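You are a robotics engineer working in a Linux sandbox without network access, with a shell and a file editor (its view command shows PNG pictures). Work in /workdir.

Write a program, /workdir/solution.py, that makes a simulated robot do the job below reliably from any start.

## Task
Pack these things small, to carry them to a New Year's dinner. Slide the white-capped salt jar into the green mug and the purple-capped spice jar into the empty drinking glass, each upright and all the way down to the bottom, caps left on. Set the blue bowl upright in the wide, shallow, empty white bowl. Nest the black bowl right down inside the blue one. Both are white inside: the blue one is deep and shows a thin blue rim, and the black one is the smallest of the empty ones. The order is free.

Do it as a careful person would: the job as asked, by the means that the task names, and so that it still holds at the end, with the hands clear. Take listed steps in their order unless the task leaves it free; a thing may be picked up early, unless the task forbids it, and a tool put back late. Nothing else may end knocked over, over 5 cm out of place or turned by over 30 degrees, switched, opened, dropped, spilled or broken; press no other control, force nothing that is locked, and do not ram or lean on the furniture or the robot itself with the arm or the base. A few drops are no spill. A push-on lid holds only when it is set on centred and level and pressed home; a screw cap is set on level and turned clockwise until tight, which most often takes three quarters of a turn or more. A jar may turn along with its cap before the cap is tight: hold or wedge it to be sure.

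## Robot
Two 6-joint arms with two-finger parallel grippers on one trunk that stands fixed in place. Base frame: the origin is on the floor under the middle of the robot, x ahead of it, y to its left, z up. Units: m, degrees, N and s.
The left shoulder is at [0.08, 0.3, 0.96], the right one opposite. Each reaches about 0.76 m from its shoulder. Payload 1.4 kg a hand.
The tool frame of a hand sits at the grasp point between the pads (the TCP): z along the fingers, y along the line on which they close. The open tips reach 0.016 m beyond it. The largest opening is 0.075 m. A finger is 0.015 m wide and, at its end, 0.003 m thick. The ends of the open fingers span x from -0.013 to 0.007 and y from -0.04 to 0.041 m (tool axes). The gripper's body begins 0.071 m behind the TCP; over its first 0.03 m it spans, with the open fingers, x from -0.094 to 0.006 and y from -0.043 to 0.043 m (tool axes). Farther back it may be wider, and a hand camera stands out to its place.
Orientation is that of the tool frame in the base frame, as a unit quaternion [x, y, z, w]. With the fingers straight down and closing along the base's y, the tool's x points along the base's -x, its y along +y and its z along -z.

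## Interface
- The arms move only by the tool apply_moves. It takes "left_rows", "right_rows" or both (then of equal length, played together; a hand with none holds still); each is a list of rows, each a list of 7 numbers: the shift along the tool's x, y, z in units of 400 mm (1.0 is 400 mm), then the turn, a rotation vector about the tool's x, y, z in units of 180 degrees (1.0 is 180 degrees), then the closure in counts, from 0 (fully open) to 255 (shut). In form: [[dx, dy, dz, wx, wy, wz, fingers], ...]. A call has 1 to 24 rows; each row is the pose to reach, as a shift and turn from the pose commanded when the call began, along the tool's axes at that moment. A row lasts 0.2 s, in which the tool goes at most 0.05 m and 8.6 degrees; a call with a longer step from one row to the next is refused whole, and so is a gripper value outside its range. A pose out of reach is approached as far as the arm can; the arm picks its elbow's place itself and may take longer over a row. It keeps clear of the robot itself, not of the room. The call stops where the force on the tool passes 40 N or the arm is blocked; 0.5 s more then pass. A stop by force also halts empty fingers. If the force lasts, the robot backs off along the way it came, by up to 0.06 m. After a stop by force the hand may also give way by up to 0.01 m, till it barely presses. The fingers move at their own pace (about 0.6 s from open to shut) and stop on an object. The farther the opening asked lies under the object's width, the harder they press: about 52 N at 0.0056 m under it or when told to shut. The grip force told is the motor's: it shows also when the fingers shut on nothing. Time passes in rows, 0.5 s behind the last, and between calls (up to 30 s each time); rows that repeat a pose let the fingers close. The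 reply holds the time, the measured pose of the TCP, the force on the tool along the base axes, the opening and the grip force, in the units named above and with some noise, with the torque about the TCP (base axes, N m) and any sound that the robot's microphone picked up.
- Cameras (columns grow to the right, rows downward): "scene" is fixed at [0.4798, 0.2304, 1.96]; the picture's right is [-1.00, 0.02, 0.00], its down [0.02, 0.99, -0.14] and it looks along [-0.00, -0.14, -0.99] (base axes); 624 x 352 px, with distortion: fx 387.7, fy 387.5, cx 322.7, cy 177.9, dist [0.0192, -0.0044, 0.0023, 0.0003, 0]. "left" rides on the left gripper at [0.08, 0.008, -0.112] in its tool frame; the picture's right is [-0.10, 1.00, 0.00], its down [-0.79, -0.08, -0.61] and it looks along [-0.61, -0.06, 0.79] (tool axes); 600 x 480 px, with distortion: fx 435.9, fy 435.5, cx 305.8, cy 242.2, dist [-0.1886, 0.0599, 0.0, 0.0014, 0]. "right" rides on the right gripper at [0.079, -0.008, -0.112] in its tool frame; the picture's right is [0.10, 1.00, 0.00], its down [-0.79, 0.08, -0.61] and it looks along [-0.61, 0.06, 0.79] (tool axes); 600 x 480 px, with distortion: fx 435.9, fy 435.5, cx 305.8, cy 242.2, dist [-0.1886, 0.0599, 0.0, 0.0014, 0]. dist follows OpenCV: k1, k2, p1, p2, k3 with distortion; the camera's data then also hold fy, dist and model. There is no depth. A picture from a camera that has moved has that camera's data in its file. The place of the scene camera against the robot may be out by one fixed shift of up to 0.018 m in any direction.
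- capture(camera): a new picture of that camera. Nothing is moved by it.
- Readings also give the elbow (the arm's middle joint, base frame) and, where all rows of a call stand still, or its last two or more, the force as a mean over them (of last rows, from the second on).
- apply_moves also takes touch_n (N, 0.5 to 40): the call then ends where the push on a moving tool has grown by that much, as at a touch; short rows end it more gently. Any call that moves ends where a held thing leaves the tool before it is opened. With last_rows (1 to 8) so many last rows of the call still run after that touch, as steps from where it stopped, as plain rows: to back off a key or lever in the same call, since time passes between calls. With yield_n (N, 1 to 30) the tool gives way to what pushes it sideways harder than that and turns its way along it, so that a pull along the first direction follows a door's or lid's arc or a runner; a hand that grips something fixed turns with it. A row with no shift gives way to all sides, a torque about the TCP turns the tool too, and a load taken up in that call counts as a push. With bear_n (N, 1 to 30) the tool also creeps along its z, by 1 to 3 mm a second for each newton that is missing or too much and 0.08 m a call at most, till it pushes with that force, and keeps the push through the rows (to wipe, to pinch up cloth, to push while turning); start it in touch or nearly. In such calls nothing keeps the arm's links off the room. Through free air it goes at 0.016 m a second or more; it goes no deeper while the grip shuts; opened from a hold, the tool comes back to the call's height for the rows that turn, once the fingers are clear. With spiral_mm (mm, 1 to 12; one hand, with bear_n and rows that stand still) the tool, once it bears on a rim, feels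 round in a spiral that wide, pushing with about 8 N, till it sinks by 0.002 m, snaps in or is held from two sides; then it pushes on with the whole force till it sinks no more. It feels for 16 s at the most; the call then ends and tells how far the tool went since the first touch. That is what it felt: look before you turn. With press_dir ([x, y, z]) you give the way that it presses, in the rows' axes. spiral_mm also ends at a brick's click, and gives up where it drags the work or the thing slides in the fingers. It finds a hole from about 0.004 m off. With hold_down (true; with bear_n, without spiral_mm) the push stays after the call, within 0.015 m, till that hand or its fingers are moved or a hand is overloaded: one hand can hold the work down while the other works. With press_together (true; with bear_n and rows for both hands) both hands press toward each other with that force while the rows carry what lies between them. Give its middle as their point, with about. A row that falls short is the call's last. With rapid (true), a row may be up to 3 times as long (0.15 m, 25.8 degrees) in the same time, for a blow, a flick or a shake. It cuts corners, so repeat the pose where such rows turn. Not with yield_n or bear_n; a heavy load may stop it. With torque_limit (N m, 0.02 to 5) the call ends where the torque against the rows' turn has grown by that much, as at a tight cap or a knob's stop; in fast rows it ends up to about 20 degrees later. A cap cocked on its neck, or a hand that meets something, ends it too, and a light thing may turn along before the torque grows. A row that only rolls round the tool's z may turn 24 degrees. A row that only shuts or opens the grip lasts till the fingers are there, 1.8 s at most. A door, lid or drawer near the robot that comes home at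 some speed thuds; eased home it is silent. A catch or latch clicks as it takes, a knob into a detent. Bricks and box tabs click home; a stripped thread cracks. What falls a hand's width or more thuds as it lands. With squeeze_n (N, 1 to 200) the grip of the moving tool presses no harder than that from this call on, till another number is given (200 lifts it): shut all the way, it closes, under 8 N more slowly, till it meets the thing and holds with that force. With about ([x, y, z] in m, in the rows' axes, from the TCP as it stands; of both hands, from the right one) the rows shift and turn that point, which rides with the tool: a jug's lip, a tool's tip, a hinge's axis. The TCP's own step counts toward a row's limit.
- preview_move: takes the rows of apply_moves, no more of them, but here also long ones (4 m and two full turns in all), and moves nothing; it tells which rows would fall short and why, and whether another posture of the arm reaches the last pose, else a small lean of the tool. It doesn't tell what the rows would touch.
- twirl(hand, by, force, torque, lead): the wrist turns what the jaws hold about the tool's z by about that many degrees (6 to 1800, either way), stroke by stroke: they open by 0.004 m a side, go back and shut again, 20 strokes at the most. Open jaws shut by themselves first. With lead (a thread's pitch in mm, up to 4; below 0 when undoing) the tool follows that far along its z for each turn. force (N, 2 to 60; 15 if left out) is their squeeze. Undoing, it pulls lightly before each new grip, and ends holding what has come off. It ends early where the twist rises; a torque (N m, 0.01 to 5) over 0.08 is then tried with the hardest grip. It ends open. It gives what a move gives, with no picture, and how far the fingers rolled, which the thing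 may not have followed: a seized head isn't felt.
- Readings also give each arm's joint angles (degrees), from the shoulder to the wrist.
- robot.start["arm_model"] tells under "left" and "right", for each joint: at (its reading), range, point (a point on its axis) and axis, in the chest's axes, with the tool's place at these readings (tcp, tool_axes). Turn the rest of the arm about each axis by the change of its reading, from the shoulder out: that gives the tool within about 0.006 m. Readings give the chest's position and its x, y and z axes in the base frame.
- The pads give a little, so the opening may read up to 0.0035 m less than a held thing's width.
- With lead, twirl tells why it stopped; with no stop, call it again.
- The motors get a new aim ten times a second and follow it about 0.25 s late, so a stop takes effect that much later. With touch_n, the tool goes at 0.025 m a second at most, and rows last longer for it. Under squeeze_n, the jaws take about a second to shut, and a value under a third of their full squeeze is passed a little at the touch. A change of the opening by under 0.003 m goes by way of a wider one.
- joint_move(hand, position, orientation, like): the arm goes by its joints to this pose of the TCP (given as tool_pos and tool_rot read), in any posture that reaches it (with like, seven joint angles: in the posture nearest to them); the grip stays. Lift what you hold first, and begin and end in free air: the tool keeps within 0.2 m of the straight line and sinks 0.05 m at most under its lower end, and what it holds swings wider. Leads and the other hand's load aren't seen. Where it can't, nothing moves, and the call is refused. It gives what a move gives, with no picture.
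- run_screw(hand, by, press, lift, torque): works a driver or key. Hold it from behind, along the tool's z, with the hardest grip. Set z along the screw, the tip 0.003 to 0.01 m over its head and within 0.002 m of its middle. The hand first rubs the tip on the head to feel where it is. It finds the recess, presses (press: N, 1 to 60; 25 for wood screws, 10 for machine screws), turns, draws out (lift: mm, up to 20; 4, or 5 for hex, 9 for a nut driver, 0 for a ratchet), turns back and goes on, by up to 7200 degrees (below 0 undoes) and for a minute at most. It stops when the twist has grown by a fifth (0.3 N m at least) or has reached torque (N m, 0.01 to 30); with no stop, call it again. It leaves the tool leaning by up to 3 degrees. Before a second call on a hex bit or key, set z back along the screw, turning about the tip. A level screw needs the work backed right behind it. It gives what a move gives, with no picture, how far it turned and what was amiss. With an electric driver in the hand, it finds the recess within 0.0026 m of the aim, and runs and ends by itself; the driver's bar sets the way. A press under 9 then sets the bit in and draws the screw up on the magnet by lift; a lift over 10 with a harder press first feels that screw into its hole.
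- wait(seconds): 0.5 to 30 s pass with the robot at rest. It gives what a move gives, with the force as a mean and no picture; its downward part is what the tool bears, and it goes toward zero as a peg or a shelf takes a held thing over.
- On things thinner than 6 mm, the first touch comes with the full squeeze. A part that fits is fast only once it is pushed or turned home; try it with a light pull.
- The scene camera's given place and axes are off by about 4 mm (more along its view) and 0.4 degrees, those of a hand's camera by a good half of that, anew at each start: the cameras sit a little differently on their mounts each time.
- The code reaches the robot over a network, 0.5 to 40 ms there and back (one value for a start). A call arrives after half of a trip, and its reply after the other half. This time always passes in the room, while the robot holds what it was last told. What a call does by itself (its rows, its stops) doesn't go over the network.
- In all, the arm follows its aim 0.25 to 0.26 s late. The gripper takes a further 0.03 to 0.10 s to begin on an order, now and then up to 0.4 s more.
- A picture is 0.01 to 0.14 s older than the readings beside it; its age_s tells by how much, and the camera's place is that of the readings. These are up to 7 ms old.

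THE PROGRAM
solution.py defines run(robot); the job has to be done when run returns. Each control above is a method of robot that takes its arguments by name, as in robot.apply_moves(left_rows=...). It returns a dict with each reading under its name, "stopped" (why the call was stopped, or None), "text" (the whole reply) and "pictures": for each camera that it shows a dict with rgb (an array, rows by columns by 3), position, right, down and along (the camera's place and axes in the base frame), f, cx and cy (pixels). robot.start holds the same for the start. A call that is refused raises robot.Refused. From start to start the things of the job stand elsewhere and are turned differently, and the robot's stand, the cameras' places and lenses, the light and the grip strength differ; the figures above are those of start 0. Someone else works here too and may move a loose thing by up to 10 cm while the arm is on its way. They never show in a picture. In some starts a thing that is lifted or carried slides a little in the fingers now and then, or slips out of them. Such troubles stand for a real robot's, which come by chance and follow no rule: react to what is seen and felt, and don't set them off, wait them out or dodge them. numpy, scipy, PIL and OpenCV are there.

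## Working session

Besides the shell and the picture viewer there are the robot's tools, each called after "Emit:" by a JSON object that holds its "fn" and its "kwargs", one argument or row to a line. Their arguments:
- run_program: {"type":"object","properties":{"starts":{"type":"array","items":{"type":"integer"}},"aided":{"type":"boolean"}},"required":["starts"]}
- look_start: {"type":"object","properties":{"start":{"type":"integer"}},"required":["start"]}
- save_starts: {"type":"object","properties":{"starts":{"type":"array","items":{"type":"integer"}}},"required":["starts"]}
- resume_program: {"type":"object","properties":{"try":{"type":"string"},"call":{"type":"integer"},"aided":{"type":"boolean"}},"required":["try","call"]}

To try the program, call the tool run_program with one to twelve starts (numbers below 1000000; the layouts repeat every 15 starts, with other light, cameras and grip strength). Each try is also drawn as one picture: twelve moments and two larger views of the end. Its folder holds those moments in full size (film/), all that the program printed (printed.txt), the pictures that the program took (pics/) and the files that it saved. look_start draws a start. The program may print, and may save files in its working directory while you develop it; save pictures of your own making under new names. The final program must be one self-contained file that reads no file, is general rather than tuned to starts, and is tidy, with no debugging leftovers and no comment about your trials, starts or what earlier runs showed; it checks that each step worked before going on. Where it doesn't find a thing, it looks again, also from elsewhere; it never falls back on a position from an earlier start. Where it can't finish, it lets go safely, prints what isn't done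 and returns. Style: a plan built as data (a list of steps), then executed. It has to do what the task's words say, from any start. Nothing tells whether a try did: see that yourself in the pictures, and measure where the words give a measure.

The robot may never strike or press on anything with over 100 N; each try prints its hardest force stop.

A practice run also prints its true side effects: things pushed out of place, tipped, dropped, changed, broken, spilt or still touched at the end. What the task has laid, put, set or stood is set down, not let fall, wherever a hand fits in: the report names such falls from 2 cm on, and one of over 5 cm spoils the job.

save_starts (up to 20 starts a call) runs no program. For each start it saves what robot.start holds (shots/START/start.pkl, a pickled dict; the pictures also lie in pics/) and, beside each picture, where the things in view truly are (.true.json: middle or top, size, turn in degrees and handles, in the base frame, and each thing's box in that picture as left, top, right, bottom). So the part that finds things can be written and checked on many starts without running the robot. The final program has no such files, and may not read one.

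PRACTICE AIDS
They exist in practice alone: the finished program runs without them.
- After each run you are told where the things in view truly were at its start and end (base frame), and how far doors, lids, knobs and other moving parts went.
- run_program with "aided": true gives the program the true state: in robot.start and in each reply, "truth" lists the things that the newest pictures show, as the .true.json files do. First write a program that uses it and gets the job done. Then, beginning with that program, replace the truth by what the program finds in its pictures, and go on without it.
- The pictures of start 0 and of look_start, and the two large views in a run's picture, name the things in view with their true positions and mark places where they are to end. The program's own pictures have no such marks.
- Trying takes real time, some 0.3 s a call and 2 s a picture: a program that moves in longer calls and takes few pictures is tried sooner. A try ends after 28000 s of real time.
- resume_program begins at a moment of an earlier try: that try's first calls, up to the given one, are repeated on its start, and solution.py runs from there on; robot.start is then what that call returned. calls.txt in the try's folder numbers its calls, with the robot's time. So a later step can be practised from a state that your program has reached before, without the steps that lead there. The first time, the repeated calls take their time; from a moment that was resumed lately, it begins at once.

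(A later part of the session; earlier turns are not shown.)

```bash
cd /workdir && cat src/p3_hand.py src/p4_room.py
```

```text
# ------------------------------------------------------------------- hands

def along_lines(corners, spacing):
    """Evenly spaced rows between one corner and the next; the first three columns are places."""
    corners = np.array(corners, float)
    return np.vstack([np.linspace(a, b, int(np.linalg.norm(b[:3] - a[:3]) / spacing) + 2)
                      for a, b in zip(corners, corners[1:])])


# A finger's edges from tip to root, as (x, distance behind the pad's face, z) in tool axes.
FINGER_FRONT = [(.007, 0, .016), (.007, 0, -.06)]
FINGER_OUTSIDE = [(.007, .0024, .016), (.007, .007, -.011), (.007, .0237, -.052)]
FINGER_BACK = [(-.005, 0, .016), (-.05, .003, -.029), (-.08, .003, -.06)]

# The rest of a hand, as lines of balls (x, y, z, radius) in tool axes.
HAND_LINES = [
    [(.085, -.006, -.118, .015), (.085, .006, -.118, .015)],
    [(.07, 0, -.115, .008), (.01, 0, -.115, .008)],
    [(.004, -.045, -.073, .002), (.004, .045, -.073, .002), (-.092, .045, -.073, .002),
     (-.092, -.045, -.073, .002), (.004, -.045, -.073, .002), (.004, -.05, -.1, .002),
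     (.004, .05, -.1, .002), (-.092, .05, -.1, .002), (-.092, -.05, -.1, .002)],
    [(-.043, 0, -.12, .036), (-.043, 0, -.24, .04)],
]
LINK_RADIUS = 0.042
CUBE = np.array([(x, y, z) for x in (-1, 1) for y in (-1, 1) for z in (-1, 1)])


def finger_edge(corners, opening, side):
    return np.array(corners) * [1, side, 1] + [0, side * opening / 2, 0]


def finger_points(opening, side, spacing):
    return np.vstack([along_lines(finger_edge(corners, opening, side), spacing)
                      for corners in (FINGER_FRONT, FINGER_OUTSIDE, FINGER_BACK)])


class Fingers:
    """The outline of a hand's own open fingers, in tool axes."""

    pose = Pose(np.zeros(3), np.eye(3))

    def samples(self, view):
        for side in (1, -1):
            for corners, inward in ((FINGER_OUTSIDE, -side), (FINGER_BACK[:2], side)):
                line = finger_edge(corners, FULL_OPENING, side)
                for a, b in zip(line, line[1:]):
                    points = a + np.linspace(0.15, 0.85, 20)[:, None] * (b - a)
                    yield Samples(DARK, points, unit(b - a) + 0 * points, [0, inward, 0] + 0 * points)


def eased(count):
    """Shares of a way, one for each row, that begin and end gently."""
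    steps = np.minimum(np.minimum(np.arange(count) + 1, count - np.arange(count)), 3)
    return np.cumsum(steps) / steps.sum()


class Hand:
    """One arm with its gripper and camera.

    Its poses are real ones. They differ from the readings by errors: six joint offsets, a shift
    of the arm's base, and a shift and a turn of the hand.
    """

    def __init__(self, robot, side):
        self.robot, self.side = robot, side
        self.outward = 1 if side == "left" else -1
        self.chain = Chain(robot.start["arm_model"][side], np.array(robot.start["chest position"]))
        self.errors = np.zeros(15)
        self.note(robot.start)
        self.mount = self.reading.inverse().times(View(robot.start["pictures"][side]).pose)
        self.closure = 0
        self.held = self.grip = None

    def note(self, reply):
        self.reading = Pose(np.array(reply[self.side + "_tool_pos"]),
                            Rotation.from_quat(reply[self.side + "_tool_rot"]).as_matrix())
        self.opening = reply[self.side + "_grip_width"]

    def real(self, reading):
        pose = self.chain.place(self.chain.joints(reading)[0] + self.errors[:6])[0]
        return pose.shifted(self.errors[6:9]).times(Pose(self.errors[9:12], turn(self.errors[12:])))

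    def on_chain(self, pose):
        """A real pose without the errors of base and hand."""
        return pose.shifted(-self.errors[6:9]).times(Pose(self.errors[9:12], turn(self.errors[12:])).inverse())

    def reading_at(self, pose):
        return self.chain.place(self.chain.joints(self.on_chain(pose))[0] - self.errors[:6])[0]

    def spare(self, poses):
        """What is left of the arm's reach at these poses."""
        return self.chain.spare(self.on_chain(poses), self.errors[:6])

    @property
    def pose(self):
        return self.real(self.reading)

    def error_slopes(self, reading):
        """How the camera's pose at this reading changes with each of the errors."""
        pose, points, axes = self.chain.place(self.chain.joints(reading)[0] + self.errors[:6])
        camera = pose.times(self.mount).p
        return np.hstack([swing(camera, points, axes), slide(np.eye(3)),
                          slide(pose.R.T), swing(camera, pose.p, pose.R.T)])

    def bearing(self, point):
        return heading_of(point - self.chain.base)

    def balls(self, poses):
        """Centres and radii of balls that stand for hand and forearm, without the fingers."""
        hand = np.vstack([along_lines(line, 0.03) for line in HAND_LINES])
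        joints = self.chain.place(self.chain.joints(poses)[0])[1]
        forearm = [joints[..., 3, :] + share * (joints[..., 2, :] - joints[..., 3, :]) for share in (0, 0.25)]
        return (np.concatenate([poses.to_base(hand[:, :3]), np.stack(forearm, -2)], -2),
                np.r_[hand[:, 3], [LINK_RADIUS] * len(forearm)])

    def cover(self, view, own=False):
        """Leaves out of a view what this arm covers; own tells that it is the hand's own view."""
        pose = self.pose
        for side in (1, -1):
            view.hide(pose.to_base(finger_points(self.opening, side, 0.01)), 6 if own else 2)
        if own:
            view.free[int(0.76 * len(view.free)):] = 0
            return
        lines = [along_lines(line, 1.0) for line in HAND_LINES]
        parts = [(pose.to_base(line[:, :3]), line[:, 3].max() + 0.004) for line in lines]
        _, joints, axes = self.chain.place(self.chain.joints(pose)[0])
        parts += [(joints[index:index + 2], LINK_RADIUS) for index in range(4)]
        parts.append((joints[4:5] + 0.055 * axes[4], 0.035))
        for centres, radius in parts:
            view.hide((centres[:, None] + radius * CUBE).reshape(-1, 3), 2)

    def play(self, rows, **options):
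        """Sends rows of (shift, turn) in the tool's axes; returns why the call was stopped."""
        rows = [[*(row[:3] / 0.4), *(row[3:] / np.pi), self.closure] for row in rows]
        reply = self.robot.apply_moves(**{self.side + "_rows": rows}, **options)
        self.note(reply)
        if self.held:
            self.held.pose = self.pose.times(self.grip)
        return reply["stopped"]

    def follow(self, path, speed=0.18, **options):
        """Goes along a close row of poses, which begins where the hand is, at about this speed."""
        if self.spare(path)[1:].min() < min(0, self.spare(self.pose)):
            raise Trouble(f"the {self.side} arm doesn't reach")
        aims = row_of([self.reading, self.reading_at(path.at(slice(1, None)))])
        twists = aims.at(slice(-1)).twist_to(aims.at(slice(1, None)))
        rows = np.maximum(np.linalg.norm(twists[:, :3], axis=1) / 0.2 / speed,
                          np.linalg.norm(twists[:, 3:], axis=1) / np.radians(min(7.5, 3 + 25 * speed)))
        marks = np.r_[0, np.cumsum(rows + 1e-6)]
        calls = int(marks[-1] / 21) + 1
        start = self.reading
        for part in range(calls):
            length = marks[-1] / calls
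            places = np.interp(length * (part + eased(int(length) + 3)), marks, np.arange(len(marks)))
            index = np.minimum(places.astype(int), len(twists) - 1)
            poses = aims.at(index).twisted((places - index)[:, None] * twists[index])
            shifts = start.twist_to(poses)
            stopped = self.play(np.hstack([shifts[:, :3] @ start.R, shifts[:, 3:] @ start.R]), **options)
            if stopped:
                raise Trouble(f"the {self.side} arm was stopped: {stopped}")
            start = poses.at(-1)

    def line(self, goal, speed=0.08, **options):
        self.follow(straight([self.pose, goal]), speed, **options)

    def settle(self, goal, within=0.0012):
        """Corrects for the soft joints till the hand is at the goal."""
        for _ in range(4):
            miss = self.pose.twist_to(goal)
            if np.linalg.norm(miss[:3]) < within and np.linalg.norm(miss[3:]) < 10 * within:
                break
            self.line(goal)

    def set_opening(self, opening, **options):
        self.closure = float(np.clip(255 * (1 - opening / FULL_OPENING), 0, 255))
        self.play(np.zeros((2, 6)), **options)


# ---------------------------------------------------------------- the room

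JOB_THINGS = ("white", "blue", "black", "mug", "glass", "salt", "spice")
GOALS = {"spice": "glass", "blue": "white", "black": "blue", "salt": "mug"}

# How uncertain the scene camera and a hand's errors are at first, and from one pose to the next.
SCENE_SPREAD = spread(.011, .011, .011, .008, .008, .008)
FIRST_ERRORS = spread(*[.035] * 6, *[.008] * 3, *[.002] * 3, *[.004] * 3)
LATER_ERRORS = spread(*[.003] * 6, *[.001] * 3, *[.0003] * 3, *[.001] * 3)
SINGLE_VIEW = spread(.0012, .0012, .0012, .003, .003, .003)
MOUNT_SPREAD = spread(.002, .002, .002, .003, .003, .003)

# How far a thing may be from where it was thought to be.
ON_COUNTER = spread(.02, .02, .0005, .002, .002, .001)
SETTLED = spread(.0015, .0015, .0005, .002, .002, .001)
IN_CONTAINER = spread(.01, .01, .001, .02, .02, .001)
# The same for a held thing, in tool axes.
IN_HAND = spread(.003, .001, .003, .04, .08, .03)

# A view with the hand that took it (None for the scene camera) and that hand's reading.
Shot = namedtuple("Shot", "view hand reading")


def floor_of(container):
    return container.foot + container.shape.floor * UP


class Room:
    """The hands, the things on the counter, and the cameras that tell where they are."""

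    def __init__(self, robot):
        self.robot = robot
        self.hands = [Hand(robot, side) for side in ("left", "right")]
        self.scene_pose = View(robot.start["pictures"]["scene"]).pose
        self.things = {}
        self.handle = None
        self.edge = None
        self.bowl_places = []
        self.lost = set()

    def shoot(self, hand=None):
        """A new picture from a hand's camera or the scene camera."""
        camera = hand.side if hand else "scene"
        view = View(self.robot.capture(camera=camera)["pictures"][camera])
        view.pose = view.guess = hand.pose.times(hand.mount) if hand else self.scene_pose
        for other in self.hands:
            other.cover(view, own=other is hand)
        view.solids = [thing for thing in self.things.values() if thing.name != "glass"]
        return Shot(view, hand, hand and hand.reading)

    def adjust(self, shots, scene_spread, error_spread, things, thing_spreads, reaches):
        """Fits the things, the scene camera's pose and the hands' errors to the shots."""
        prior = block_diag(scene_spread, error_spread, error_spread)
        slopes = np.zeros((len(shots), 6, len(prior)))
        for slope, (view, hand, reading) in zip(slopes, shots):
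            if hand:
                first = 6 + len(hand.errors) * self.hands.index(hand)
                slope[:, first:first + len(hand.errors)] = hand.error_slopes(reading)
                view.guess = hand.real(reading).times(hand.mount)
            else:
                slope[:, :6] = np.eye(6)
                view.guess = self.scene_pose
        slopes = np.vstack(slopes)
        views = [shot.view for shot in shots]
        own = block_diag(*[SINGLE_VIEW if shot.hand else STILL for shot in shots])
        view_spread = slopes @ prior @ slopes.T + own
        fit(views, view_spread, things, thing_spreads, reaches)
        twists = np.concatenate([view.guess.twist_to(view.pose) for view in views])
        change = prior @ slopes.T @ np.linalg.solve(view_spread, twists)
        self.scene_pose = self.scene_pose.twisted(change[:6])
        for hand, part in zip(self.hands, np.split(change[6:], 2)):
            hand.errors += part

    def find_things(self):
        """Finds the things in a scene picture; returns the names of those that are missing."""
        self.things = {}
        view = self.shoot().view
        for name in JOB_THINGS + ("pepper",):
            near = self.things["salt"].foot if name == "pepper" and "salt" in self.things else None
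            thing = find(view, name, self.things.values(), near)
            if thing:
                self.things[name] = thing
        things = list(self.things.values())
        fit([view], STILL, things, [ON_COUNTER] * len(things), (4, 3, 2))
        if "mug" in self.things:
            self.handle = handle_of(view, self.things["mug"])
        if things:
            self.edge = counter_edge(view, things)
        self.bowl_places = [copy(self.things[name]) for name in ("blue", "black") if name in self.things]
        return [name for name in JOB_THINGS if name not in self.things]

    def fit_mount(self, hand, views):
        """Finds how the hand's camera sits from the outline of its open fingers."""
        bare = [copy(view) for view in views]
        for view in bare:
            view.free, view.solids = np.ones_like(view.free), []
            view.pose = view.guess = hand.mount
        shared = np.kron(np.ones((len(bare),) * 2), MOUNT_SPREAD) + np.kron(np.eye(len(bare)), STILL)
        fit(bare, shared, [Fingers()], [STILL], (14, 8, 4, 3))
        hand.mount = bare[0].pose

    def calibrate(self, shots):
        """Finds the errors of arms and scene camera from shots of the things as they stand."""
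        scene = self.shoot()
        moved = self.track(scene.view)
        things = [self.things[name] for name in JOB_THINGS if name not in moved]
        shots = [scene] + shots
        for hand in self.hands:
            self.fit_mount(hand, [shot.view for shot in shots if shot.hand is hand])
        for view, hand, reading in shots:
            if hand:
                view.guess = hand.real(reading).times(hand.mount)
                aim_roughly(view, things)
                fit([view], spread(.015, .015, .015, .06, .06, .06), things, [STILL] * len(things), (12, 8, 6, 4))
        for reaches in ((6, 4, 3), (3, 2, 2)):
            self.adjust(shots, SCENE_SPREAD, FIRST_ERRORS, things, [ON_COUNTER] * len(things), reaches)
        rest = [thing for thing in self.things.values() if thing not in things]
        scene.view.guess = scene.view.pose
        fit([scene.view], STILL, rest, [ON_COUNTER] * len(rest), (8, 5, 3, 2))
        self.handle = handle_of(scene.view, self.things["mug"])
        self.edge = counter_edge(scene.view, list(self.things.values()))

    def loose_things(self):
        held = [hand.held for hand in self.hands]
        return [thing for thing in self.things.values() if thing not in held]

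    def container_of(self, thing):
        """The innermost other thing whose hollow holds this one's foot."""
        around = [other for other in self.loose_things() if not other.is_jar and other.radius > thing.radius
                  and other.distance(thing.foot + 0.002 * UP) < 0 and other.name not in self.lost]
        return min(around, key=lambda other: other.radius, default=None)

    def places_to_try(self, view, thing):
        """Feet at which a thing that has moved may be, with their spreads."""
        yield thing.foot, IN_CONTAINER if self.container_of(thing) else ON_COUNTER
        if thing.name in GOALS:
            yield floor_of(self.things[GOALS[thing.name]]), IN_CONTAINER
        others = [other for other in self.loose_things() if other is not thing and other.name not in self.lost
                  and self.container_of(other) is not thing]
        found = find(view, thing.name, others, thing.foot)
        if found:
            yield found.foot, ON_COUNTER

    def track(self, view):
        """Follows the things in a scene view; returns the names of those that have moved or are lost."""
        moved = set()
        for thing in self.loose_things():
            support = view.support(thing)
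            if thing.name not in self.lost and (support.confirms or support.shown < 14):
                continue
            for foot, foot_spread in self.places_to_try(view, thing):
                trial = Thing.standing(thing.name, foot)
                fit([view], STILL, [trial], [foot_spread], (5, 3, 2))
                if view.support(trial).confirms:
                    if np.linalg.norm(trial.foot - thing.foot) > 0.004:
                        moved.add(thing.name)
                    thing.pose = trial.pose
                    self.lost.discard(thing.name)
                    break
            else:
                if support.denies:
                    self.lost.add(thing.name)
        if "mug" in moved:
            self.handle = handle_of(view, self.things["mug"])
        return moved | self.lost

    def look(self, hand=None):
        """Brings the things up to date from the scene camera, and with a hand's camera that hand too.

        Returns the names of the things that have moved or are lost.
        """
        shots = [self.shoot()] + ([self.shoot(hand)] if hand else [])
        moved = self.track(shots[0].view)
        things = [thing for thing in self.loose_things() if thing.name not in self.lost]
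        spreads = [IN_CONTAINER / 25 if self.container_of(thing) else SETTLED for thing in things]
        if hand and hand.held:
            pose = hand.pose
            motions = np.hstack([slide(pose.R.T), swing(hand.held.foot, pose.p, pose.R.T)])
            things.append(hand.held)
            spreads.append(motions @ IN_HAND @ motions.T)
        self.adjust(shots, STILL, LATER_ERRORS, things, spreads, (10, 6, 4, 3) if hand else (3, 2))
        if hand and hand.held:
            hand.grip = hand.pose.inverse().times(hand.held.pose)
        self.shots = shots
        return moved

    def obstacles(self):
        return list(self.things.values()) + ([self.handle] if self.handle else [])

    def clearance(self, points, radii, leave_out):
        """The least gap, over the last axis but one, between balls and the counter or a thing."""
        above, before = points[..., 2] - COUNTER, self.edge - points[..., 0]
        gaps = np.where((above > 0) & (before > 0), np.hypot(above, before), np.maximum(above, before)) - radii
        for thing in self.obstacles():
            if thing.name not in leave_out:
                reach = np.hypot(thing.radius, thing.height / 2) + radii + 0.05
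                near = np.linalg.norm(points - (thing.foot + thing.top) / 2, axis=-1) < reach
                gaps[near] = np.minimum(gaps[near], thing.distance(points[near]) - (radii + 0 * gaps)[near])
        return np.minimum(gaps.min(-1), 0.05)

    def hand_clearance(self, hand, poses, opening, absent=(), touched=()):
        """The hand's least gap at each pose; its fingers may come near what is touched."""
        fingers = np.vstack([finger_points(opening, side, 0.025) for side in (1, -1)])
        return np.minimum(self.clearance(*hand.balls(poses), absent),
                          self.clearance(poses.to_base(fingers), 0.0, (*absent, *touched)))

    def free_spots(self, thing):
        """Places for the thing on the counter where a bowl once stood and nothing stands now."""
        spots = []
        for bowl in self.bowl_places:
            for ahead in np.arange(self.edge + thing.shape.outline[0][0] + 0.025, bowl.foot[0] + 0.06, 0.045):
                for aside in (-0.045, 0.0, 0.045):
                    spot = np.array([ahead, bowl.foot[1] + aside, COUNTER])
                    skin = spot + thing.skin() + 0.05 * UP * (thing.skin()[:, 2:] == 0)
                    if (np.linalg.norm(spot - bowl.foot) < bowl.radius + 0.01
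                            and self.clearance(skin, 0.0, [thing.name]) > 0.02):
                        spots.append(spot)
        return spots

    @contextmanager
    def supposing(self, things):
        """Has the room hold these things for a while in place of the real ones."""
        real = self.things
        self.things = {**real, **{thing.name: thing for thing in things}}
        try:
            yield
        finally:
            self.things = real
```

```bash
cd /workdir && cat src/p5_plan.py src/p6_job.py dev/harness.py dev/hooks.py dev/build.py dev/common.py
```

```text
# ---------------------------------------------------------------- planning

def route(room, hand, goal, gap):
    """A path by the joints to the goal, arched as high as it takes to keep the gap."""
    start, end = (hand.chain.joints(hand.on_chain(pose))[0] for pose in (hand.pose, goal))
    shares = np.linspace(0, 1, int(np.abs(end - start).max() / 0.03) + 21)
    absent = [hand.held.name] if hand.held else []
    options = []
    for arch in np.radians([0, 4, 8, 13, 19, 26]):
        for steep in (2.5, 6):
            rise = np.minimum(steep * np.minimum(shares, 1 - shares), 1)
            onward = shares if steep < 3 else np.clip(1.2 * shares - 0.1, 0, 1)
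            angles = start + onward[:, None] * (end - start)
            angles[:, 1] -= arch * np.sin(rise * np.pi / 2)
            path = hand.real(hand.chain.place(angles - hand.errors[:6])[0])
            gaps = room.hand_clearance(hand, path, hand.opening, absent)
            if hand.held:
                gaps = np.minimum(gaps, room.clearance(path.times(hand.grip).to_base(hand.held.skin()), 0.0, absent))
            from_start, to_end = (np.linalg.norm(path.p - path.p[index], axis=1) for index in (0, -1))
            allowed = np.minimum(gaps[0] + 0.2 * from_start, gaps[-1] + 0.2 * to_end) - 0.002
            lack = np.max(np.minimum(gap, allowed) - gaps)
            if lack <= 0:
                return path
            options.append((lack, path))
    lack, path = min(options, key=lambda option: option[0])
    if lack > gap / 2:
        raise Trouble(f"the {hand.side} arm finds no clear way")
    return path


def viewpoint(room, hand, point, pitch, roll, swerve):
    """A pose from which the hand's camera sees the point past its fingers, or None."""
    sight = unit(np.array([-0.25, 0.0, 1.0]))
    for extra in np.radians([0, 5, 10, 15]):
        for distance in (0.33, 0.38, 0.29):
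            R = tool_axes(hand.bearing(point) + swerve, pitch + extra, roll)
            pose = Pose(point - R @ (distance * sight + hand.mount.p), R)
            if hand.spare(pose) > 0.012 and room.hand_clearance(hand, pose, FULL_OPENING) > 0.04:
                return pose
    return None


# How far the fingers reach down a bowl's wall, or their front edges down a cap.
GRIP_DEPTH = {"blue": 0.028, "black": 0.021, "salt": 0.011, "spice": 0.013}
# Pairs of leans in degrees, at the top and at the bottom of a way down. They lengthen the reach.
JAR_LEANS = [(0, 0), (4, 0), (8, 0), (12, 0), (12, 2), (14, 4)]
BOWL_LEANS = [(0, 0), (10, 0), (20, 0), (30, 0)]
ENOUGH = 0.008
PLENTY = 0.025

# A way is a row of tool poses from above down to where a thing rests.
Way = namedtuple("Way", "merit poses")
# A move takes a thing by a hold, which is the tool's pose in the thing's axes, to a foot point.
Move = namedtuple("Move", "merit hand hold foot container")


def holds(thing):
    """All holds on a thing: a jar by its cap at any pitch, a bowl by its rim at a few slants."""
    depth = GRIP_DEPTH[thing.name]
    if thing.is_jar:
        R = tool_axes(0.0, np.radians(np.arange(36, 92, 3)))
        return Pose((thing.height - depth) * UP - R @ [0.007, 0, 0.008], R)
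    radii, heights = np.array(thing.shape.outline).T
    slope = np.arctan2(thing.radius - np.interp(thing.height - depth, heights, radii), depth)
    down_wall = tool_axes(0.0, slope)[:, 2]
    slants = np.radians([0, 22, 45] * 2)
    R = tool_axes(0.0, slope, np.radians([90] * 3 + [-90] * 3)) @ turn(-slants[:, None] * [0, 1, 0])
    mid_finger = np.radians(22.5)
    pads = [0.001, 0, 0.016] - (depth / 2 / np.cos(slants - mid_finger))[:, None] * [
        np.sin(mid_finger), 0, np.cos(mid_finger)]
    on_wall = [0.002 - thing.radius, 0, thing.height] + depth / 2 * down_wall
    return Pose(on_wall - (R @ pads[..., None])[..., 0], R)


def release_opening(thing):
    """An opening that just frees the thing."""
    return 2 * thing.radius + 0.005 if thing.is_jar else 0.014


def hang(thing, hold, container):
    """How far above a container's floor the fingers have to stop, to stay off its rim."""
    if not (container and thing.is_jar):
        return 0.0
    points = hold.to_base(finger_points(release_opening(thing), 1, 0.002))
    over_rim = np.hypot(points[..., 0], points[..., 1]) > container.radius - 0.006
    below = container.height - container.shape.floor + 0.002 - points[..., 2]
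    return np.max(below * over_rim)


def way_down(room, hand, thing, hold, foot, container=None, picking=False):
    """The best way for a hand to come down, with this hold, to a thing that rests at foot."""
    depth = container.height - container.shape.floor if container else 0.0
    low = hang(thing, hold, container)
    rises = np.linspace(depth + 0.025 if container else 0.05, low, 4)
    leans = np.radians(JAR_LEANS if thing.is_jar else BOWL_LEANS)
    swerves = np.radians(np.arange(-180, 180, 7.5))
    bearing = hand.bearing(foot)
    lean = np.linspace(leans[:, 0], leans[:, 1], len(rises), axis=-1)
    tipping = turn(-lean.reshape(-1, 1) * level(bearing + np.pi / 2)).reshape(*lean.shape, 3, 3)
    pivots = np.maximum(depth - rises, 0)[:, None] / 2 * UP
    feet = foot + rises[:, None] * UP + pivots - (tipping @ pivots[..., None])[..., 0]
    spun = turn((bearing + swerves - heading_of(hold.R[:, 2]))[:, None] * UP)[:, None, None]
    poses = Pose(feet, tipping @ spun).times(hold)
    poses = Pose(poses.p.reshape(-1, len(rises), 3), poses.R.reshape(-1, len(rises), 3, 3))
    cost = (0.001 * np.abs(swerves)[:, None] + leans @ [0.012, 0.04]).ravel() + 0.03 * low
    merit = np.minimum(hand.spare(poses).min(1), PLENTY)
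    usable = merit > 0
    if usable.any():
        opening = FULL_OPENING if picking else release_opening(thing)
        own = [thing.name]
        gaps = room.hand_clearance(hand, poses.at(usable), opening, [] if picking else own,
                                   own + ([container.name, "handle", "white"] if container else []))
        merit[usable] = np.minimum(merit[usable], gaps.min(1))
    best = np.argmax(np.where(merit < ENOUGH, merit - 1, merit - cost))
    return Way(merit[best] if merit[best] < ENOUGH else max(merit[best] - cost[best], ENOUGH), poses.at(best))


def merits(room, thing, foot, container=None, picking=False):
    """The merit of the best way down to foot, for each hand and each hold."""
    every = holds(thing)
    return np.array([[way_down(room, hand, thing, every.at(index), foot, container, picking).merit
                      for index in range(len(every.p))] for hand in room.hands])


def best_move(room, thing, picks, places, foot, container):
    merit = np.minimum(picks, places)
    hand, index = np.unravel_index(np.argmax(merit + 0.05 * (picks + places)), merit.shape)
    return Move(merit[hand, index], room.hands[hand], holds(thing).at(index), foot, container)


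def next_move(room, thing, container):
    """The move that brings a thing into its container, or else to a spot from which one does."""
    picks = merits(room, thing, thing.foot, picking=True)
    places = merits(room, thing, floor_of(container), container)
    move = best_move(room, thing, picks, places, floor_of(container), container)
    if move.merit >= ENOUGH + 0.002 or min(picks.max(), places.max()) < ENOUGH:
        return move
    for spot in room.free_spots(thing):
        first = best_move(room, thing, picks, merits(room, thing, spot), spot, None)
        if first.merit > move.merit:
            moved = Thing.standing(thing.name, spot)
            with room.supposing([moved]):
                second = np.minimum(merits(room, moved, spot, picking=True), places).max()
            relay = first._replace(merit=min(first.merit, second))
            move = max(move, relay, key=lambda option: option.merit + 0.003 * bool(option.container))
    return move


# ------------------------------------------------------------------ skills

def rise(hand):
    """Brings a hand up from in front of the counter, keeping back from its edge."""
    back = hand.pose.shifted([-0.03, 0, 0.02])
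    hand.follow(straight([hand.pose, back, back.shifted(0.115 * UP)]))
    place = np.array([0.33, hand.pose.p[1], 1.16])
    by_joints(hand, Pose(place, tool_axes(hand.bearing(place), np.radians(32))))


def by_joints(hand, goal):
    start, end = (hand.chain.joints(pose)[0] for pose in (hand.reading, hand.reading_at(goal)))
    hand.follow(hand.real(hand.chain.place(np.linspace(start, end, 30))[0]), 0.2)


def parking(hand):
    """A pose beside the counter's working area, out of the scene camera's way."""
    return Pose(np.array([0.22, 0.46 * hand.outward, 1.16]), tool_axes(hand.outward * np.pi / 4, np.pi / 4))


def park(room, hand):
    if np.linalg.norm(hand.pose.p - parking(hand).p) > 0.03:
        hand.follow(route(room, hand, parking(hand), 0.035), 0.2)


# What each hand looks at to find its errors, with pitch, roll and swerve in degrees.
SURVEY = [("own bowl", 25, 0, 0), ("white", 30, 80, 0), ("own jar", 50, 0, 20),
          ("mug", 55, 0, -20), ("white", 30, -80, 0), ("white", 40, 0, 0)]


def survey(room):
    """Takes pictures of the things with both hands."""
    shots = []
    for hand in room.hands:
        def nearest(*names):
            return min((room.things[name] for name in names),
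                       key=lambda thing: np.linalg.norm(thing.foot - hand.chain.base))

        targets = {**room.things, "own bowl": nearest("blue", "black"), "own jar": nearest("salt", "spice")}
        for name, pitch, roll, swerve in SURVEY:
            point = (targets[name].foot + targets[name].top) / 2
            pose = viewpoint(room, hand, point, *np.radians([pitch, hand.outward * roll, hand.outward * swerve]))
            if pose:
                hand.follow(route(room, hand, pose, 0.035), 0.2)
                hand.play(np.zeros((2, 6)))
                shots.append(room.shoot(hand))
        park(room, hand)
    return shots


def get_ready(room):
    for hand in room.hands:
        rise(hand)
        by_joints(hand, parking(hand))
    room.find_things()
    shots = survey(room)
    room.calibrate(shots)


def pick(room, hand, thing, hold):
    """Takes hold of a thing and lifts it a little."""
    way = way_down(room, hand, thing, hold, thing.foot, picking=True).poses
    planned = thing.foot
    hand.follow(route(room, hand, way.at(0), 0.02))
    for stage in (0, -1):
        hand.settle(way.at(stage).shifted(thing.foot - planned), 0.002)
        if thing.name in room.look(hand):
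            raise Trouble(f"the {thing.shape.label} has moved")
    way = way.shifted(thing.foot - planned)
    hand.settle(way.at(-1))
    hand.set_opening(0.0, squeeze_n=50)
    hand.held, hand.grip = thing, hold.inverse()
    hand.follow(straight([hand.pose] + [way.at(stage) for stage in (2, 1, 0)]), 0.05)
    room.look(hand)


def place(room, hand, spot, container):
    """Sets the held thing down in a container, or else on a spot, and draws the hand away."""
    thing = hand.held

    def planned():
        foot = floor_of(container) if container else spot
        return way_down(room, hand, thing, hand.grip.inverse(), foot, container).poses

    hand.follow(route(room, hand, planned().at(0), 0.025), 0.12)
    hand.settle(planned().at(0), 0.002)
    room.look(hand)
    way = planned()
    hand.settle(way.at(0))
    hand.follow(straight([hand.pose, way.at(1), way.at(2), way.at(3).shifted(0.006 * UP)]), 0.04)
    hand.settle(way.at(3).shifted(0.006 * UP))
    room.look(hand)
    hanging = hang(thing, hand.grip.inverse(), container) > 0
    hand.line(way.at(3).shifted(-0.004 * UP * (not hanging)), 0.02)
    room.look(hand)
    hand.held = None
    hand.set_opening(release_opening(thing))
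    thing.pose = Pose(floor_of(container) if container else spot, np.eye(3))
    out = hand.pose.shifted(0.025 * UP if thing.is_jar else -0.03 * hand.pose.R[:, 2])
    hand.follow(straight([hand.pose, out]), 0.04)
    hand.set_opening(FULL_OPENING)
    park(room, hand)
    room.look()


def run(robot):
    room = Room(robot)
    get_ready(room)
    for name, goal in GOALS.items():
        for attempt in range(3):
            thing, container = room.things[name], room.things[goal]
            move = next_move(room, thing, container)
            if move.merit < ENOUGH:
                print("no way for", name)
                break
            try:
                pick(room, move.hand, thing, move.hold)
            except Trouble as trouble:
                print(trouble)
                move.hand.line(move.hand.pose.shifted(0.03 * UP))
                park(room, move.hand)
                room.look()
                continue
            place(room, move.hand, move.foot, move.container)
            if move.container:
                break


# ======================= dev harness (not part of the final program) =======================
import pickle as _pk, time as _tm, traceback as _tb, sys as _sys
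_dbgf = open('debug.txt', 'w')
np.set_printoptions(linewidth=220, suppress=True, precision=2)
def dbg(*a): print(*a, file=_dbgf, flush=True)
class _Tap:
    def __init__(s, robot):
        s.r = robot; s.start = robot.start; s.Refused = robot.Refused; s.log = []; s.truth = {}
        s.see(robot.start)
    def see(s, d):
        for t in d.get('truth') or []: s.truth[t['name']] = t
    def __getattr__(s, name):
        f = getattr(s.r, name)
        def call(**kw):
            d = f(**kw); s.log.append((name, kw, d)); s.see(d)
            if name == 'apply_moves':
                a = 'left' if 'left_rows' in kw else 'right'; r = kw[a + '_rows']
                dbg(f"  #{len(s.log)} {a[0]} n{len(r)} t{d['clock']:.0f} d{np.array(r[-1][:3])*400} p{np.array(d[a+'_tool_pos'])*1e3} F{d[a+'_contact_force']} w{d[a+'_grip_width']*1e3:.1f} g{d[a+'_gripper_force']}",
                    {k: v for k, v in kw.items() if 'rows' not in k} or '', d['stopped'] or '', d.get('sound') or '')
            else: dbg(f'  #{len(s.log)}', name, kw)
            return d
        return call
exec(open('/workdir/dev/hooks.py').read())
_run = run
def run(robot):
    global TAP
    TAP = _Tap(robot); t = _tm.process_time()
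    try: _run(TAP)
    except Exception: dbg(_tb.format_exc()); print('CRASH', _tb.format_exc()[-400:])
    finally:
        dbg('cpu', _tm.process_time() - t)
        if type(robot).__name__ not in ('Fake', 'Replay'): _pk.dump({'start': robot.start, 'log': TAP.log}, open('log.pkl', 'wb'))
def _true():
    T=TAP.truth; o={}
    for n,k in(('noodle bowl','blue'),('pasta bowl','white'),('cereal bowl','black'),('tumbler','glass'),('coarse salt jar','salt'),('garlic powder jar','spice'),('mug','mug')):
        if n in T:
            c=np.array(T[n]['centre'],float)
            if k=='mug': c-=0.018*level(np.radians(T[n]['yaw']))
            o[k]=(c,T[n]['tilt'])
    return o
_MID=dict(blue=.0425,white=.0225,black=.034,glass=.046,salt=.04,spice=.043,mug=.0475)
def report(room,tag,names=None):
    T=_true()
    dbg(tag,' '.join(f"{k}{((t.foot+_MID[k]*t.axis-T[k][0])*1e3).round(1)}" + (f"tilt{np.degrees(t.tilt):.1f}/{T[k][1]}" if T[k][1] or t.tilt>0.01 else '') for k,t in room.things.items() if k in T and (not names or k in names)))
def wrap(owner,name,after=None,before=None):
    f=owner[name] if isinstance(owner,dict) else getattr(owner,name)
    def g(*a,**k):
        if before: before(*a,**k)
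        r=f(*a,**k)
        if after: after(r,*a,**k)
        return r
    if isinstance(owner,dict): owner[name]=g
    else: setattr(owner,name,g)
def _cal(r,room,shots):
    report(room,'calibrated')
    for h in room.hands: dbg(h.side,'joints',np.degrees(h.errors[:6]),'base',h.errors[6:9]*1e3,'tip',h.errors[9:12]*1e3,np.degrees(h.errors[12:]),'mount',h.mount.p*1e3)
    for v,h,rd in shots:
        tw=(h.real(rd).times(h.mount) if h else room.scene_pose).twist_to(v.pose)
        dbg(' ',h.side[0] if h else 's',tw[:3]*1e3,np.degrees(tw[3:]),' '.join(f'{k[:3]}{s.found}/{s.shown}' for k,t in room.things.items() for s in [v.support(t)] if s.shown))
wrap(Room,'calibrate',_cal)
wrap(Room,'find_things',lambda r,room:(report(room,'found'),dbg('missing',r,'edge',room.edge)))
def _before_look(room,hand=None):
    room._p0=hand.pose if hand else None; room._g0=hand.grip if hand and hand.held else None
def _look(r,room,hand=None):
    report(room,f'LOOK moved={r}')
    o=''
    if hand:
        tw=room._p0.twist_to(hand.pose); o+=f' hand corr {tw[:3]*1e3} {np.degrees(tw[3:])}'
        if room._g0: tw=room._g0.twist_to(hand.grip); o+=f' grip corr {tw[:3]*1e3} {np.degrees(tw[3:])}'
    dbg('   ',o,' || '.join(' '.join(f'{k[:3]}{s.found}/{s.shown}' for k,t in room.things.items() for s in [v.support(t)] if s.shown) for v,_,_ in room.shots))
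    for v,h,_ in room.shots:
        im=v.rgb.copy(); im[v.free==0]=im[v.free==0]*0.7+[50,0,0]; sc=1 if h else 2
        im=cv2.resize(im.clip(0,255).astype(np.uint8),None,fx=sc,fy=sc,interpolation=cv2.INTER_CUBIC)
        for t in room.things.values():
            for e in t.samples(v):
                px,n=v.edge_pixels(e); of,f=v.edge_offsets(e.cue,px,n,3); f&=np.abs(of)<1.3
                for p,ok in zip(px[v.shows(px)],f[v.shows(px)]): cv2.circle(im,tuple(((p+.5)*sc-.5).round().astype(int).tolist()),1,(0,255,0) if ok else (255,0,0),-1)
        if not h:
            c=((v.project(np.mean([t.foot for t in room.things.values()],0))+.5)*sc).astype(int); im=cv2.getRectSubPix(im,(600,480),tuple(map(float,c)))
        cv2.imwrite(f"look{len(TAP.log):03d}{'h' if h else 's'}.jpg",im[...,::-1],[1,88])
wrap(Room,'look',_look,_before_look)
wrap(Hand,'settle',lambda r,h,goal,*a:dbg('    settled',(h.pose.twist_to(goal)[:3]*1e3).round(1),np.degrees(h.pose.twist_to(goal)[3:]).round(1)))
wrap(globals(),'next_move',lambda m,room,t,c:dbg('MOVE',t.name,m.hand.side,'merit',round(m.merit*1e3),'pitch',np.degrees(np.arccos(-m.hold.R[2,2])).round(),m.container and m.container.name,m.foot))
for _n in('pick','place'): wrap(globals(),_n,before=lambda *a,_n=_n:dbg('==',_n))
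import glob,sys
s=''.join(open(f).read() for f in sorted(glob.glob('/workdir/src/p*.py')))
if 'final' not in sys.argv: s+=open('/workdir/dev/harness.py').read().replace("exec(open('/workdir/dev/hooks.py').read())",open('/workdir/dev/hooks.py').read())
open('/workdir/solution.py','w').write(s); print(len(s.splitlines()),'lines')
import sys,pickle,json,time,glob
sys.path.insert(0,'/workdir/dev')
from vis0 import truth_rims,dots,grid
exec(''.join(open(f).read() for f in sorted(glob.glob('/workdir/src/p*.py'))))
np.set_printoptions(linewidth=220,suppress=True,precision=2)
class Stub:
    def __init__(s,start): s.start=start
def shot(s):
    S=pickle.load(open(f'/workdir/shots/{s}/start.pkl','rb')); S['truth']=json.load(open(f'/workdir/shots/{s}/pics/000_scene.true.json'))['things']; return S
def draw(view,things,sc=1):
    im=view.rgb.copy(); im[view.free==0]=im[view.free==0]*0.6+[60,0,0]; im=cv2.resize(im.clip(0,255).astype(np.uint8),None,fx=sc,fy=sc,interpolation=cv2.INTER_CUBIC)
    for t in things:
        for e in t.samples(view):
            px,n=view.edge_pixels(e); o,f=view.edge_offsets(e.cue,px,n,3); f&=np.abs(o)<1.3; sh=view.shows(px)
            dots(im,px[sh&f],(0,255,0),sc); dots(im,px[sh&~f],(255,0,0),sc)
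    return im[...,::-1]
```

```bash
cd /workdir && ls runs runs/007_start2 runs/007_start2/film | head -70 && cat runs/007_start2/debug.txt | cut -c1-230 | tail -42
```

```text
runs:
002_start0
003_start0
003_start2
004_start0
004_start2
005_start0
006_start0
006_start14
006_start3
006_start5
006_start7
006_start8
007_start2

runs/007_start2:
calls.txt
debug.txt
film
film.png
log.pkl
look051h.jpg
look051s.jpg
look056h.jpg
look056s.jpg
look060h.jpg
look060s.jpg
pics
printed.txt
solution.py

runs/007_start2/film:
00_0s.png
01_13s.png
02_13s.png
03_23s.png
04_36s.png
05_47s.png
06_53s.png
07_65s.png
08_73s.png
09_89s.png
10_93s.png
11_100s.png
  #47 l n22 t87 d[   5.98 -570.26  158.74] p[ 697.1  133.9 1055.1] F[-5.4, 2.8, -1.7] w75.0 g0.1   
  #48 l n3 t88 d[-1.64 -1.29  3.83] p[ 702.8  132.3 1058.4] F[-13.9, 4.5, -5.1] w75.0 g0.1   
  #49 l n3 t89 d[ 3.45  0.3  -0.41] p[ 702.   132.4 1056.9] F[1.4, 0.4, 2.5] w75.0 g0.0   
    settled [-0.8  0.2 -1.6] [0.3 0.1 0.1]
  #50 capture {'camera': 'scene'}
  #51 capture {'camera': 'left'}
LOOK moved=set() white[-2.5  0.9  1.3] blue[-1.8 -0.6  0.5] black[-3.9  0.6  0.3] mug[-0.4  1.   0.4] glass[-3.5  1.1 -0.1] salt[-1.6  0.  -0.6] spice[-4.   0.7 -0.1]
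     hand corr [1.64 1.92 0.09] [ 0.   -0.05  0.17] whi83/85 blu55/73 bla2/6 mug30/45 sal30/30 pep28/28 || spi108/115
  #52 l n6 t91 d[49.87 -2.2  14.12] p[698.  130.3 988.1] F[2.7, 0.3, 1.3] w75.0 g0.0   
  #53 l n4 t92 d[-15.88  -0.17  -6.41] p[696.9 130.7 999.3] F[1.6, 0.5, -1.7] w75.0 g0.1   
  #54 l n3 t93 d[-5.94 -0.65 -1.09] p[ 698.1  130.2 1005.1] F[1.8, -0.6, -1.8] w75.0 g0.0   
    settled [-0.1 -0.2  0.1] [-0.3  0.  -0.1]
  #55 capture {'camera': 'scene'}
  #56 capture {'camera': 'left'}
LOOK moved=set() white[-2.5  0.9  1.3] blue[-1.8 -0.6  0.5] black[-3.9  0.6  0.3] mug[-0.3  1.2  0.4] glass[-3.2  0.8 -0.1] salt[-1.6  0.1 -0.6] spice[-3.8  0.7 -0.1]
     hand corr [ 0.98  0.36 -0.05] [-0.02 -0.04  0.04] whi83/85 blu55/73 bla0/1 mug30/45 gla21/22 sal30/30 spi10/15 pep28/28 || spi92/160
    settled [-0.8 -0.6  0.2] [-0.2  0.1 -0.1]
  #57 l n2 t96 d[0. 0. 0.] p[ 698.1  129.7 1005.9] F[0.4, 0.4, -0.7] w37.5 g54.6 {'squeeze_n': 50}  
  #58 l n7 t98 d[-45.95   0.2  -18.25] p[ 695.3  131.  1054.9] F[-3.1, 2.0, -3.3] w37.5 g54.6   
  #59 capture {'camera': 'scene'}
  #60 capture {'camera': 'left'}
LOOK moved=set() white[-2.5  0.8  1.4] blue[-1.8 -0.6  0.4] black[-4.   0.6  0.3] mug[-0.3  1.4  0.4] glass[-3.2  0.8 -0.1] salt[-1.7  0.1 -0.7] spice[1.3 0.4 1.1]tilt1.6/0
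     hand corr [-0.35  0.57 -0.46] [0.04 0.06 0.04] grip corr [-3.04 -2.05  4.88] [ 0.61 -1.8  -0.69] whi83/85 blu55/73 bla2/5 mug30/45 sal30/30 spi0/10 pep28/28 || spi84/136
== place
  #61 l n10 t100 d[-38.34 139.78 -88.82] p[ 650.5  230.9 1145. ] F[-9.9, 0.4, -6.4] w0.0 g42.7  stopped in row 9 (left hand): the held thing left the tool; the commanded pose is now the measured one 
Traceback (most recent call last):
  File "solution.py", line 1408, in run
    try: _run(TAP)
         ~~~~^^^^^
  File "solution.py", line 1324, in run
    place(room, move.hand, move.foot, move.container)
    ~~~~~^^^^^^^^^^^^^^^^^^^^^^^^^^^^^^^^^^^^^^^^^^^^
  File "solution.py", line 1367, in g
    r=f(*a,**k)
  File "solution.py", line 1285, in place
    hand.follow(route(room, hand, planned().at(0), 0.025), 0.12)
    ~~~~~~~~~~~^^^^^^^^^^^^^^^^^^^^^^^^^^^^^^^^^^^^^^^^^^^^^^^^^
  File "solution.py", line 804, in follow
    raise Trouble(f"the {self.side} arm was stopped: {stopped}")
<run_path>.Trouble: the left arm was stopped: stopped in row 9 (left hand): the held thing left the tool; the commanded pose is now the measured one

cpu 12.656948599
```

View /workdir/start0/pics/000_scene.png

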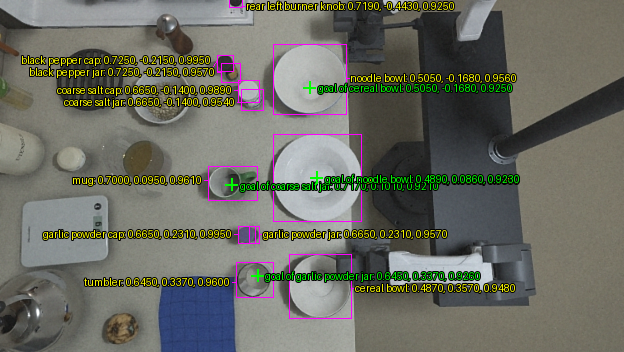

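```bash
cd /workdir && cat dev/t_track.py && python3 dev/t_track.py 007_start2 0 62 | cut -c1-200
```

```text
exec(open('/workdir/dev/common.py').read())
D=pickle.load(open(sys.argv[1]+'/log.pkl','rb')); S=D['start']; H={a:Hand(Stub(S),a) for a in('left','right')}; C={a:H[a].reading for a in H}; lo=int(sys.argv[2]); hi=int(sys.argv[3])
for i,(n,kw,d) in enumerate(D['log'],1):
    if n!='apply_moves': continue
    a='left' if 'left_rows' in kw else 'right'; r=np.array(kw[a+'_rows'][-1]); h=H[a]; q0=h.chain.joints(C[a])[0]
    C[a]=C[a].times(Pose(r[:3]*.4,turn(r[3:6]*np.pi))); h.note(d); qc=h.chain.joints(C[a])[0]; q=h.chain.joints(h.reading)[0]
    if lo<=i<=hi: print(i,a[0],len(kw[a+'_rows']),'off',((h.reading.p-C[a].p)*1e3).round(0),'dq',np.degrees(q-qc).round(1),'moved',np.degrees(qc-q0).round(0),'q',np.degrees(q[1:4]).round(0))
    if d['stopped']: C[a]=h.readingTraceback (most recent call last):
  File "/workdir/dev/t_track.py", line 2, in <module>
    D=pickle.load(open(sys.argv[1]+'/log.pkl','rb')); S=D['start']; H={a:Hand(Stub(S),a) for a in('left','right')}; C={a:H[a].reading for a in H}; lo=int(sys.argv[2]); hi=int(sys.argv[3])
                  ~~~~^^^^^^^^^^^^^^^^^^^^^^^^^^^^^
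FileNotFoundError: [Errno 2] No such file or directory: '007_start2/log.pkl'
```

```bash
cd /workdir && python3 dev/t_track.py runs/007_start2 0 62 | cut -c1-200
```

```text
1 l 7 off [-0.  0. -2.] dq [ 0.1  0.1  0.3 -0.1  0.  -0. ] moved [  0. -10. -21.  31.  -0.   0.] q [-2. 84. 98.]
2 l 7 off [ 2.  0. -2.] dq [ 0.2  0.4  0.2 -0.2 -0.2  0.1] moved [ -0.  -4. -28.   1.  -0.  -0.] q [-6. 56. 99.]
3 l 9 off [-0. -0. -0.] dq [-0.1  0.1 -0.1  0.3  0.1  0.1] moved [ 46. -21.  20. -12.  -1.   0.] q [-28.  76.  87.]
4 r 7 off [-1.  0. -2.] dq [ 0.  -0.1  0.5 -0.3  0.  -0.1] moved [  0. -10. -21.  31.  -0.   0.] q [-2. 84. 98.]
5 r 7 off [ 2.  0. -3.] dq [-0.1  0.3  0.6 -0.4  0.2 -0.1] moved [ -0.  -4. -29.   1.  -0.   0.] q [-6. 56. 99.]
6 r 9 off [-1.  0.  1.] dq [-0.1  0.1 -0.4  0.4 -0.   0.1] moved [-46. -21.  21. -12.   1.  -0.] q [-28.  75.  87.]
8 l 11 off [-1.  1. -0.] dq [ 0.3 -0.3  0.4 -0.2 -0.3  0.1] moved [-57.  38. -25.   7.   1.  -1.] q [ 9. 52. 94.]
9 l 2 off [-1.  1. -0.] dq [ 0.2 -0.3  0.4 -0.2 -0.3  0.1] moved [0. 0. 0. 0. 0. 0.] q [ 9. 52. 94.]
11 l 17 off [-0.  2.  2.] dq [ 0.3 -0.5  0.3 -0.  -0.3 -0.1] moved [-37.  20. -24.  -1.   3.  76.] q [30. 27. 93.]
12 l 2 off [-0.  2.  2.] dq [ 0.3 -0.5  0.2  0.  -0.3 -0.1] moved [0. 0. 0. 0. 0. 0.] q [30. 27. 93.]
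14 l 19 off [-0. -3. -6.] dq [-0.2  0.5  0.3 -0.1 -0.4  0.3] moved [ 22.  -2.  14. -27.  22. -97.] q [28. 42. 66.]
15 l 2 off [-0. -3. -7.] dq [-0.2  0.5  0.4 -0.2 -0.4  0.3] moved [0. 0. 0. 0. 0. 0.] q [28. 42. 66.]
17 l 11 off [-3. -0.  4.] dq [-0.3 -0.7  0.2  0.4  0.6 -0.2] moved [  7.   9.  -6. -14. -53.  40.] q [36. 35. 52.]
18 l 2 off [-3. -0.  4.] dq [-0.2 -0.6  0.1  0.5  0.6 -0.2] moved [0. 0. 0. 0. 0. 0.] q [36. 35. 52.]
20 l 15 off [ 3. -0. -3.] dq [ 0.3  0.6 -0.1 -0.3 -0.3  0.5] moved [-16. -17.  11.  27.  24. -92.] q [21. 46. 78.]
21 l 2 off [ 3. -0. -3.] dq [ 0.3  0.5  0.  -0.4 -0.3  0.4] moved [0. 0. 0. 0. 0. 0.] q [21. 46. 78.]
23 l 13 off [ 2.  0. -5.] dq [ 0.4  0.8 -0.3  0.4 -0.4 -0.3] moved [-8. -4.  5. -6.  5. 73.] q [17. 51. 73.]
24 l 2 off [ 2.  0. -5.] dq [ 0.4  0.8 -0.4  0.4 -0.6 -0.1] moved [0. 0. 0. 0. 0. 0.] q [17. 51. 73.]
26 l 17 off [3. 1. 3.] dq [-0.6  0.5 -0.7 -0.1  0.4 -0.3] moved [ 91. -44.  26.  13.  -3.   2.] q [-28.  76.  86.]
27 r 8 off [-1. -1.  1.] dq [-0.1 -0.4  0.4 -0.4 -0.1 -0.1] moved [ 39.  38. -31.   8.  -1.   1.] q [10. 45. 95.]
28 r 2 off [-1. -1.  0.] dq [-0.1 -0.4  0.5 -0.4 -0.1 -0.1] moved [0. 0. 0. 0. 0. 0.] q [10. 45. 95.]
30 r 17 off [ 1.  0. -2.] dq [-0.1  0.5 -0.3  0.2 -0.   0.3] moved [ 41.  -8.  20. -11.  -3. -73.] q [ 2. 64. 84.]
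31 r 2 off [ 1.  0. -2.] dq [-0.1  0.5 -0.3  0.2  0.1  0.3] moved [0. 0. 0. 0. 0. 0.] q [ 2. 64. 85.]
33 r 18 off [-3.  1.  0.] dq [ 0.2 -0.4  0.2  0.5  0.5 -0.4] moved [-18.  10.  -1. -24. -22.  96.] q [12. 63. 61.]
34 r 2 off [-3.  1.  0.] dq [ 0.2 -0.4  0.2  0.5  0.5 -0.4] moved [0. 0. 0. 0. 0. 0.] q [12. 63. 61.]
36 r 9 off [-4.  1.  1.] dq [ 0.2 -0.8  0.7  0.3 -0.3  0.4] moved [-15.  12. -10.  -8.  51. -43.] q [23. 54. 52.]
37 r 2 off [-4.  1.  1.] dq [ 0.2 -0.7  0.6  0.3 -0.3  0.3] moved [0. 0. 0. 0. 0. 0.] q [23. 54. 52.]
39 r 14 off [ 3. -0. -2.] dq [-0.3  0.6 -0.3 -0.2  0.4 -0.3] moved [ 16. -19.   7.  33. -21.  92.] q [ 6. 60. 85.]
40 r 2 off [ 2. -0. -3.] dq [-0.3  0.5  0.1 -0.3  0.5 -0.3] moved [0. 0. 0. 0. 0. 0.] q [ 5. 60. 85.]
42 r 13 off [ 0.  0. -2.] dq [-0.1  0.5 -0.4  0.5  0.1  0.5] moved [ 11. -13.  17. -14.  -6. -71.] q [-7. 77. 71.]
43 r 2 off [ 0.  0. -2.] dq [-0.1  0.5 -0.3  0.4  0.1  0.5] moved [0. 0. 0. 0. 0. 0.] q [-7. 77. 71.]
45 r 12 off [ 1. -0. -2.] dq [ 0.2  0.1  0.4 -0.2 -0.2  0.3] moved [-73. -20.  -1.  15.   3.  -2.] q [-28.  77.  85.]
47 l 22 off [-2.  2.  2.] dq [ 0.2 -0.6  0.4  0.3 -0.2  0.2] moved [-65.  73. -39. -57.  19.  -8.] q [44. 38. 29.]
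48 l 3 off [-0.  2.  5.] dq [ 0.2 -0.5  0.1 -0.1 -0.3 -0.2] moved [-0.  1. -2.  0.  0.  0.] q [46. 35. 29.]
49 l 3 off [1. 1. 7.] dq [ 0.3 -0.4 -0.4  0.1 -0.6 -0.3] moved [-0. -0.  0.  0.  0.  0.] q [46. 35. 30.]
52 l 6 off [  1.   1. -10.] dq [ 0.3  0.9 -0.   0.2 -0.7 -0.3] moved [ -0.  -1.  14. -12.   0.   0.] q [46. 50. 18.]
53 l 4 off [  0.   2. -16.] dq [ 0.3  1.1  0.4  0.2 -0.4 -0.1] moved [-0. -1. -0. -0.  0.  0.] q [45. 50. 17.]
54 l 3 off [  0.   2. -17.] dq [ 0.2  1.2  0.4  0.2 -0.2  0.1] moved [ 0. -0. -0. -0. -0. -0.] q [44. 50. 17.]
57 l 2 off [  0.   2. -16.] dq [ 0.2  1.1  0.3  0.2 -0.1  0.1] moved [0. 0. 0. 0. 0. 0.] q [44. 49. 17.]
58 l 7 off [  0.   2. -16.] dq [0.1 0.8 0.7 0.3 0.2 0.2] moved [  0.   0. -12.  12.  -0.  -0.] q [44. 38. 29.]
61 l 10 off [ 25. -39.  10.] dq [-7.7  3.  -4.4 -3.1 15.9 -6.8] moved [ 23. -20.  15.   8. -46.  20.] q [27. 48. 34.]
```

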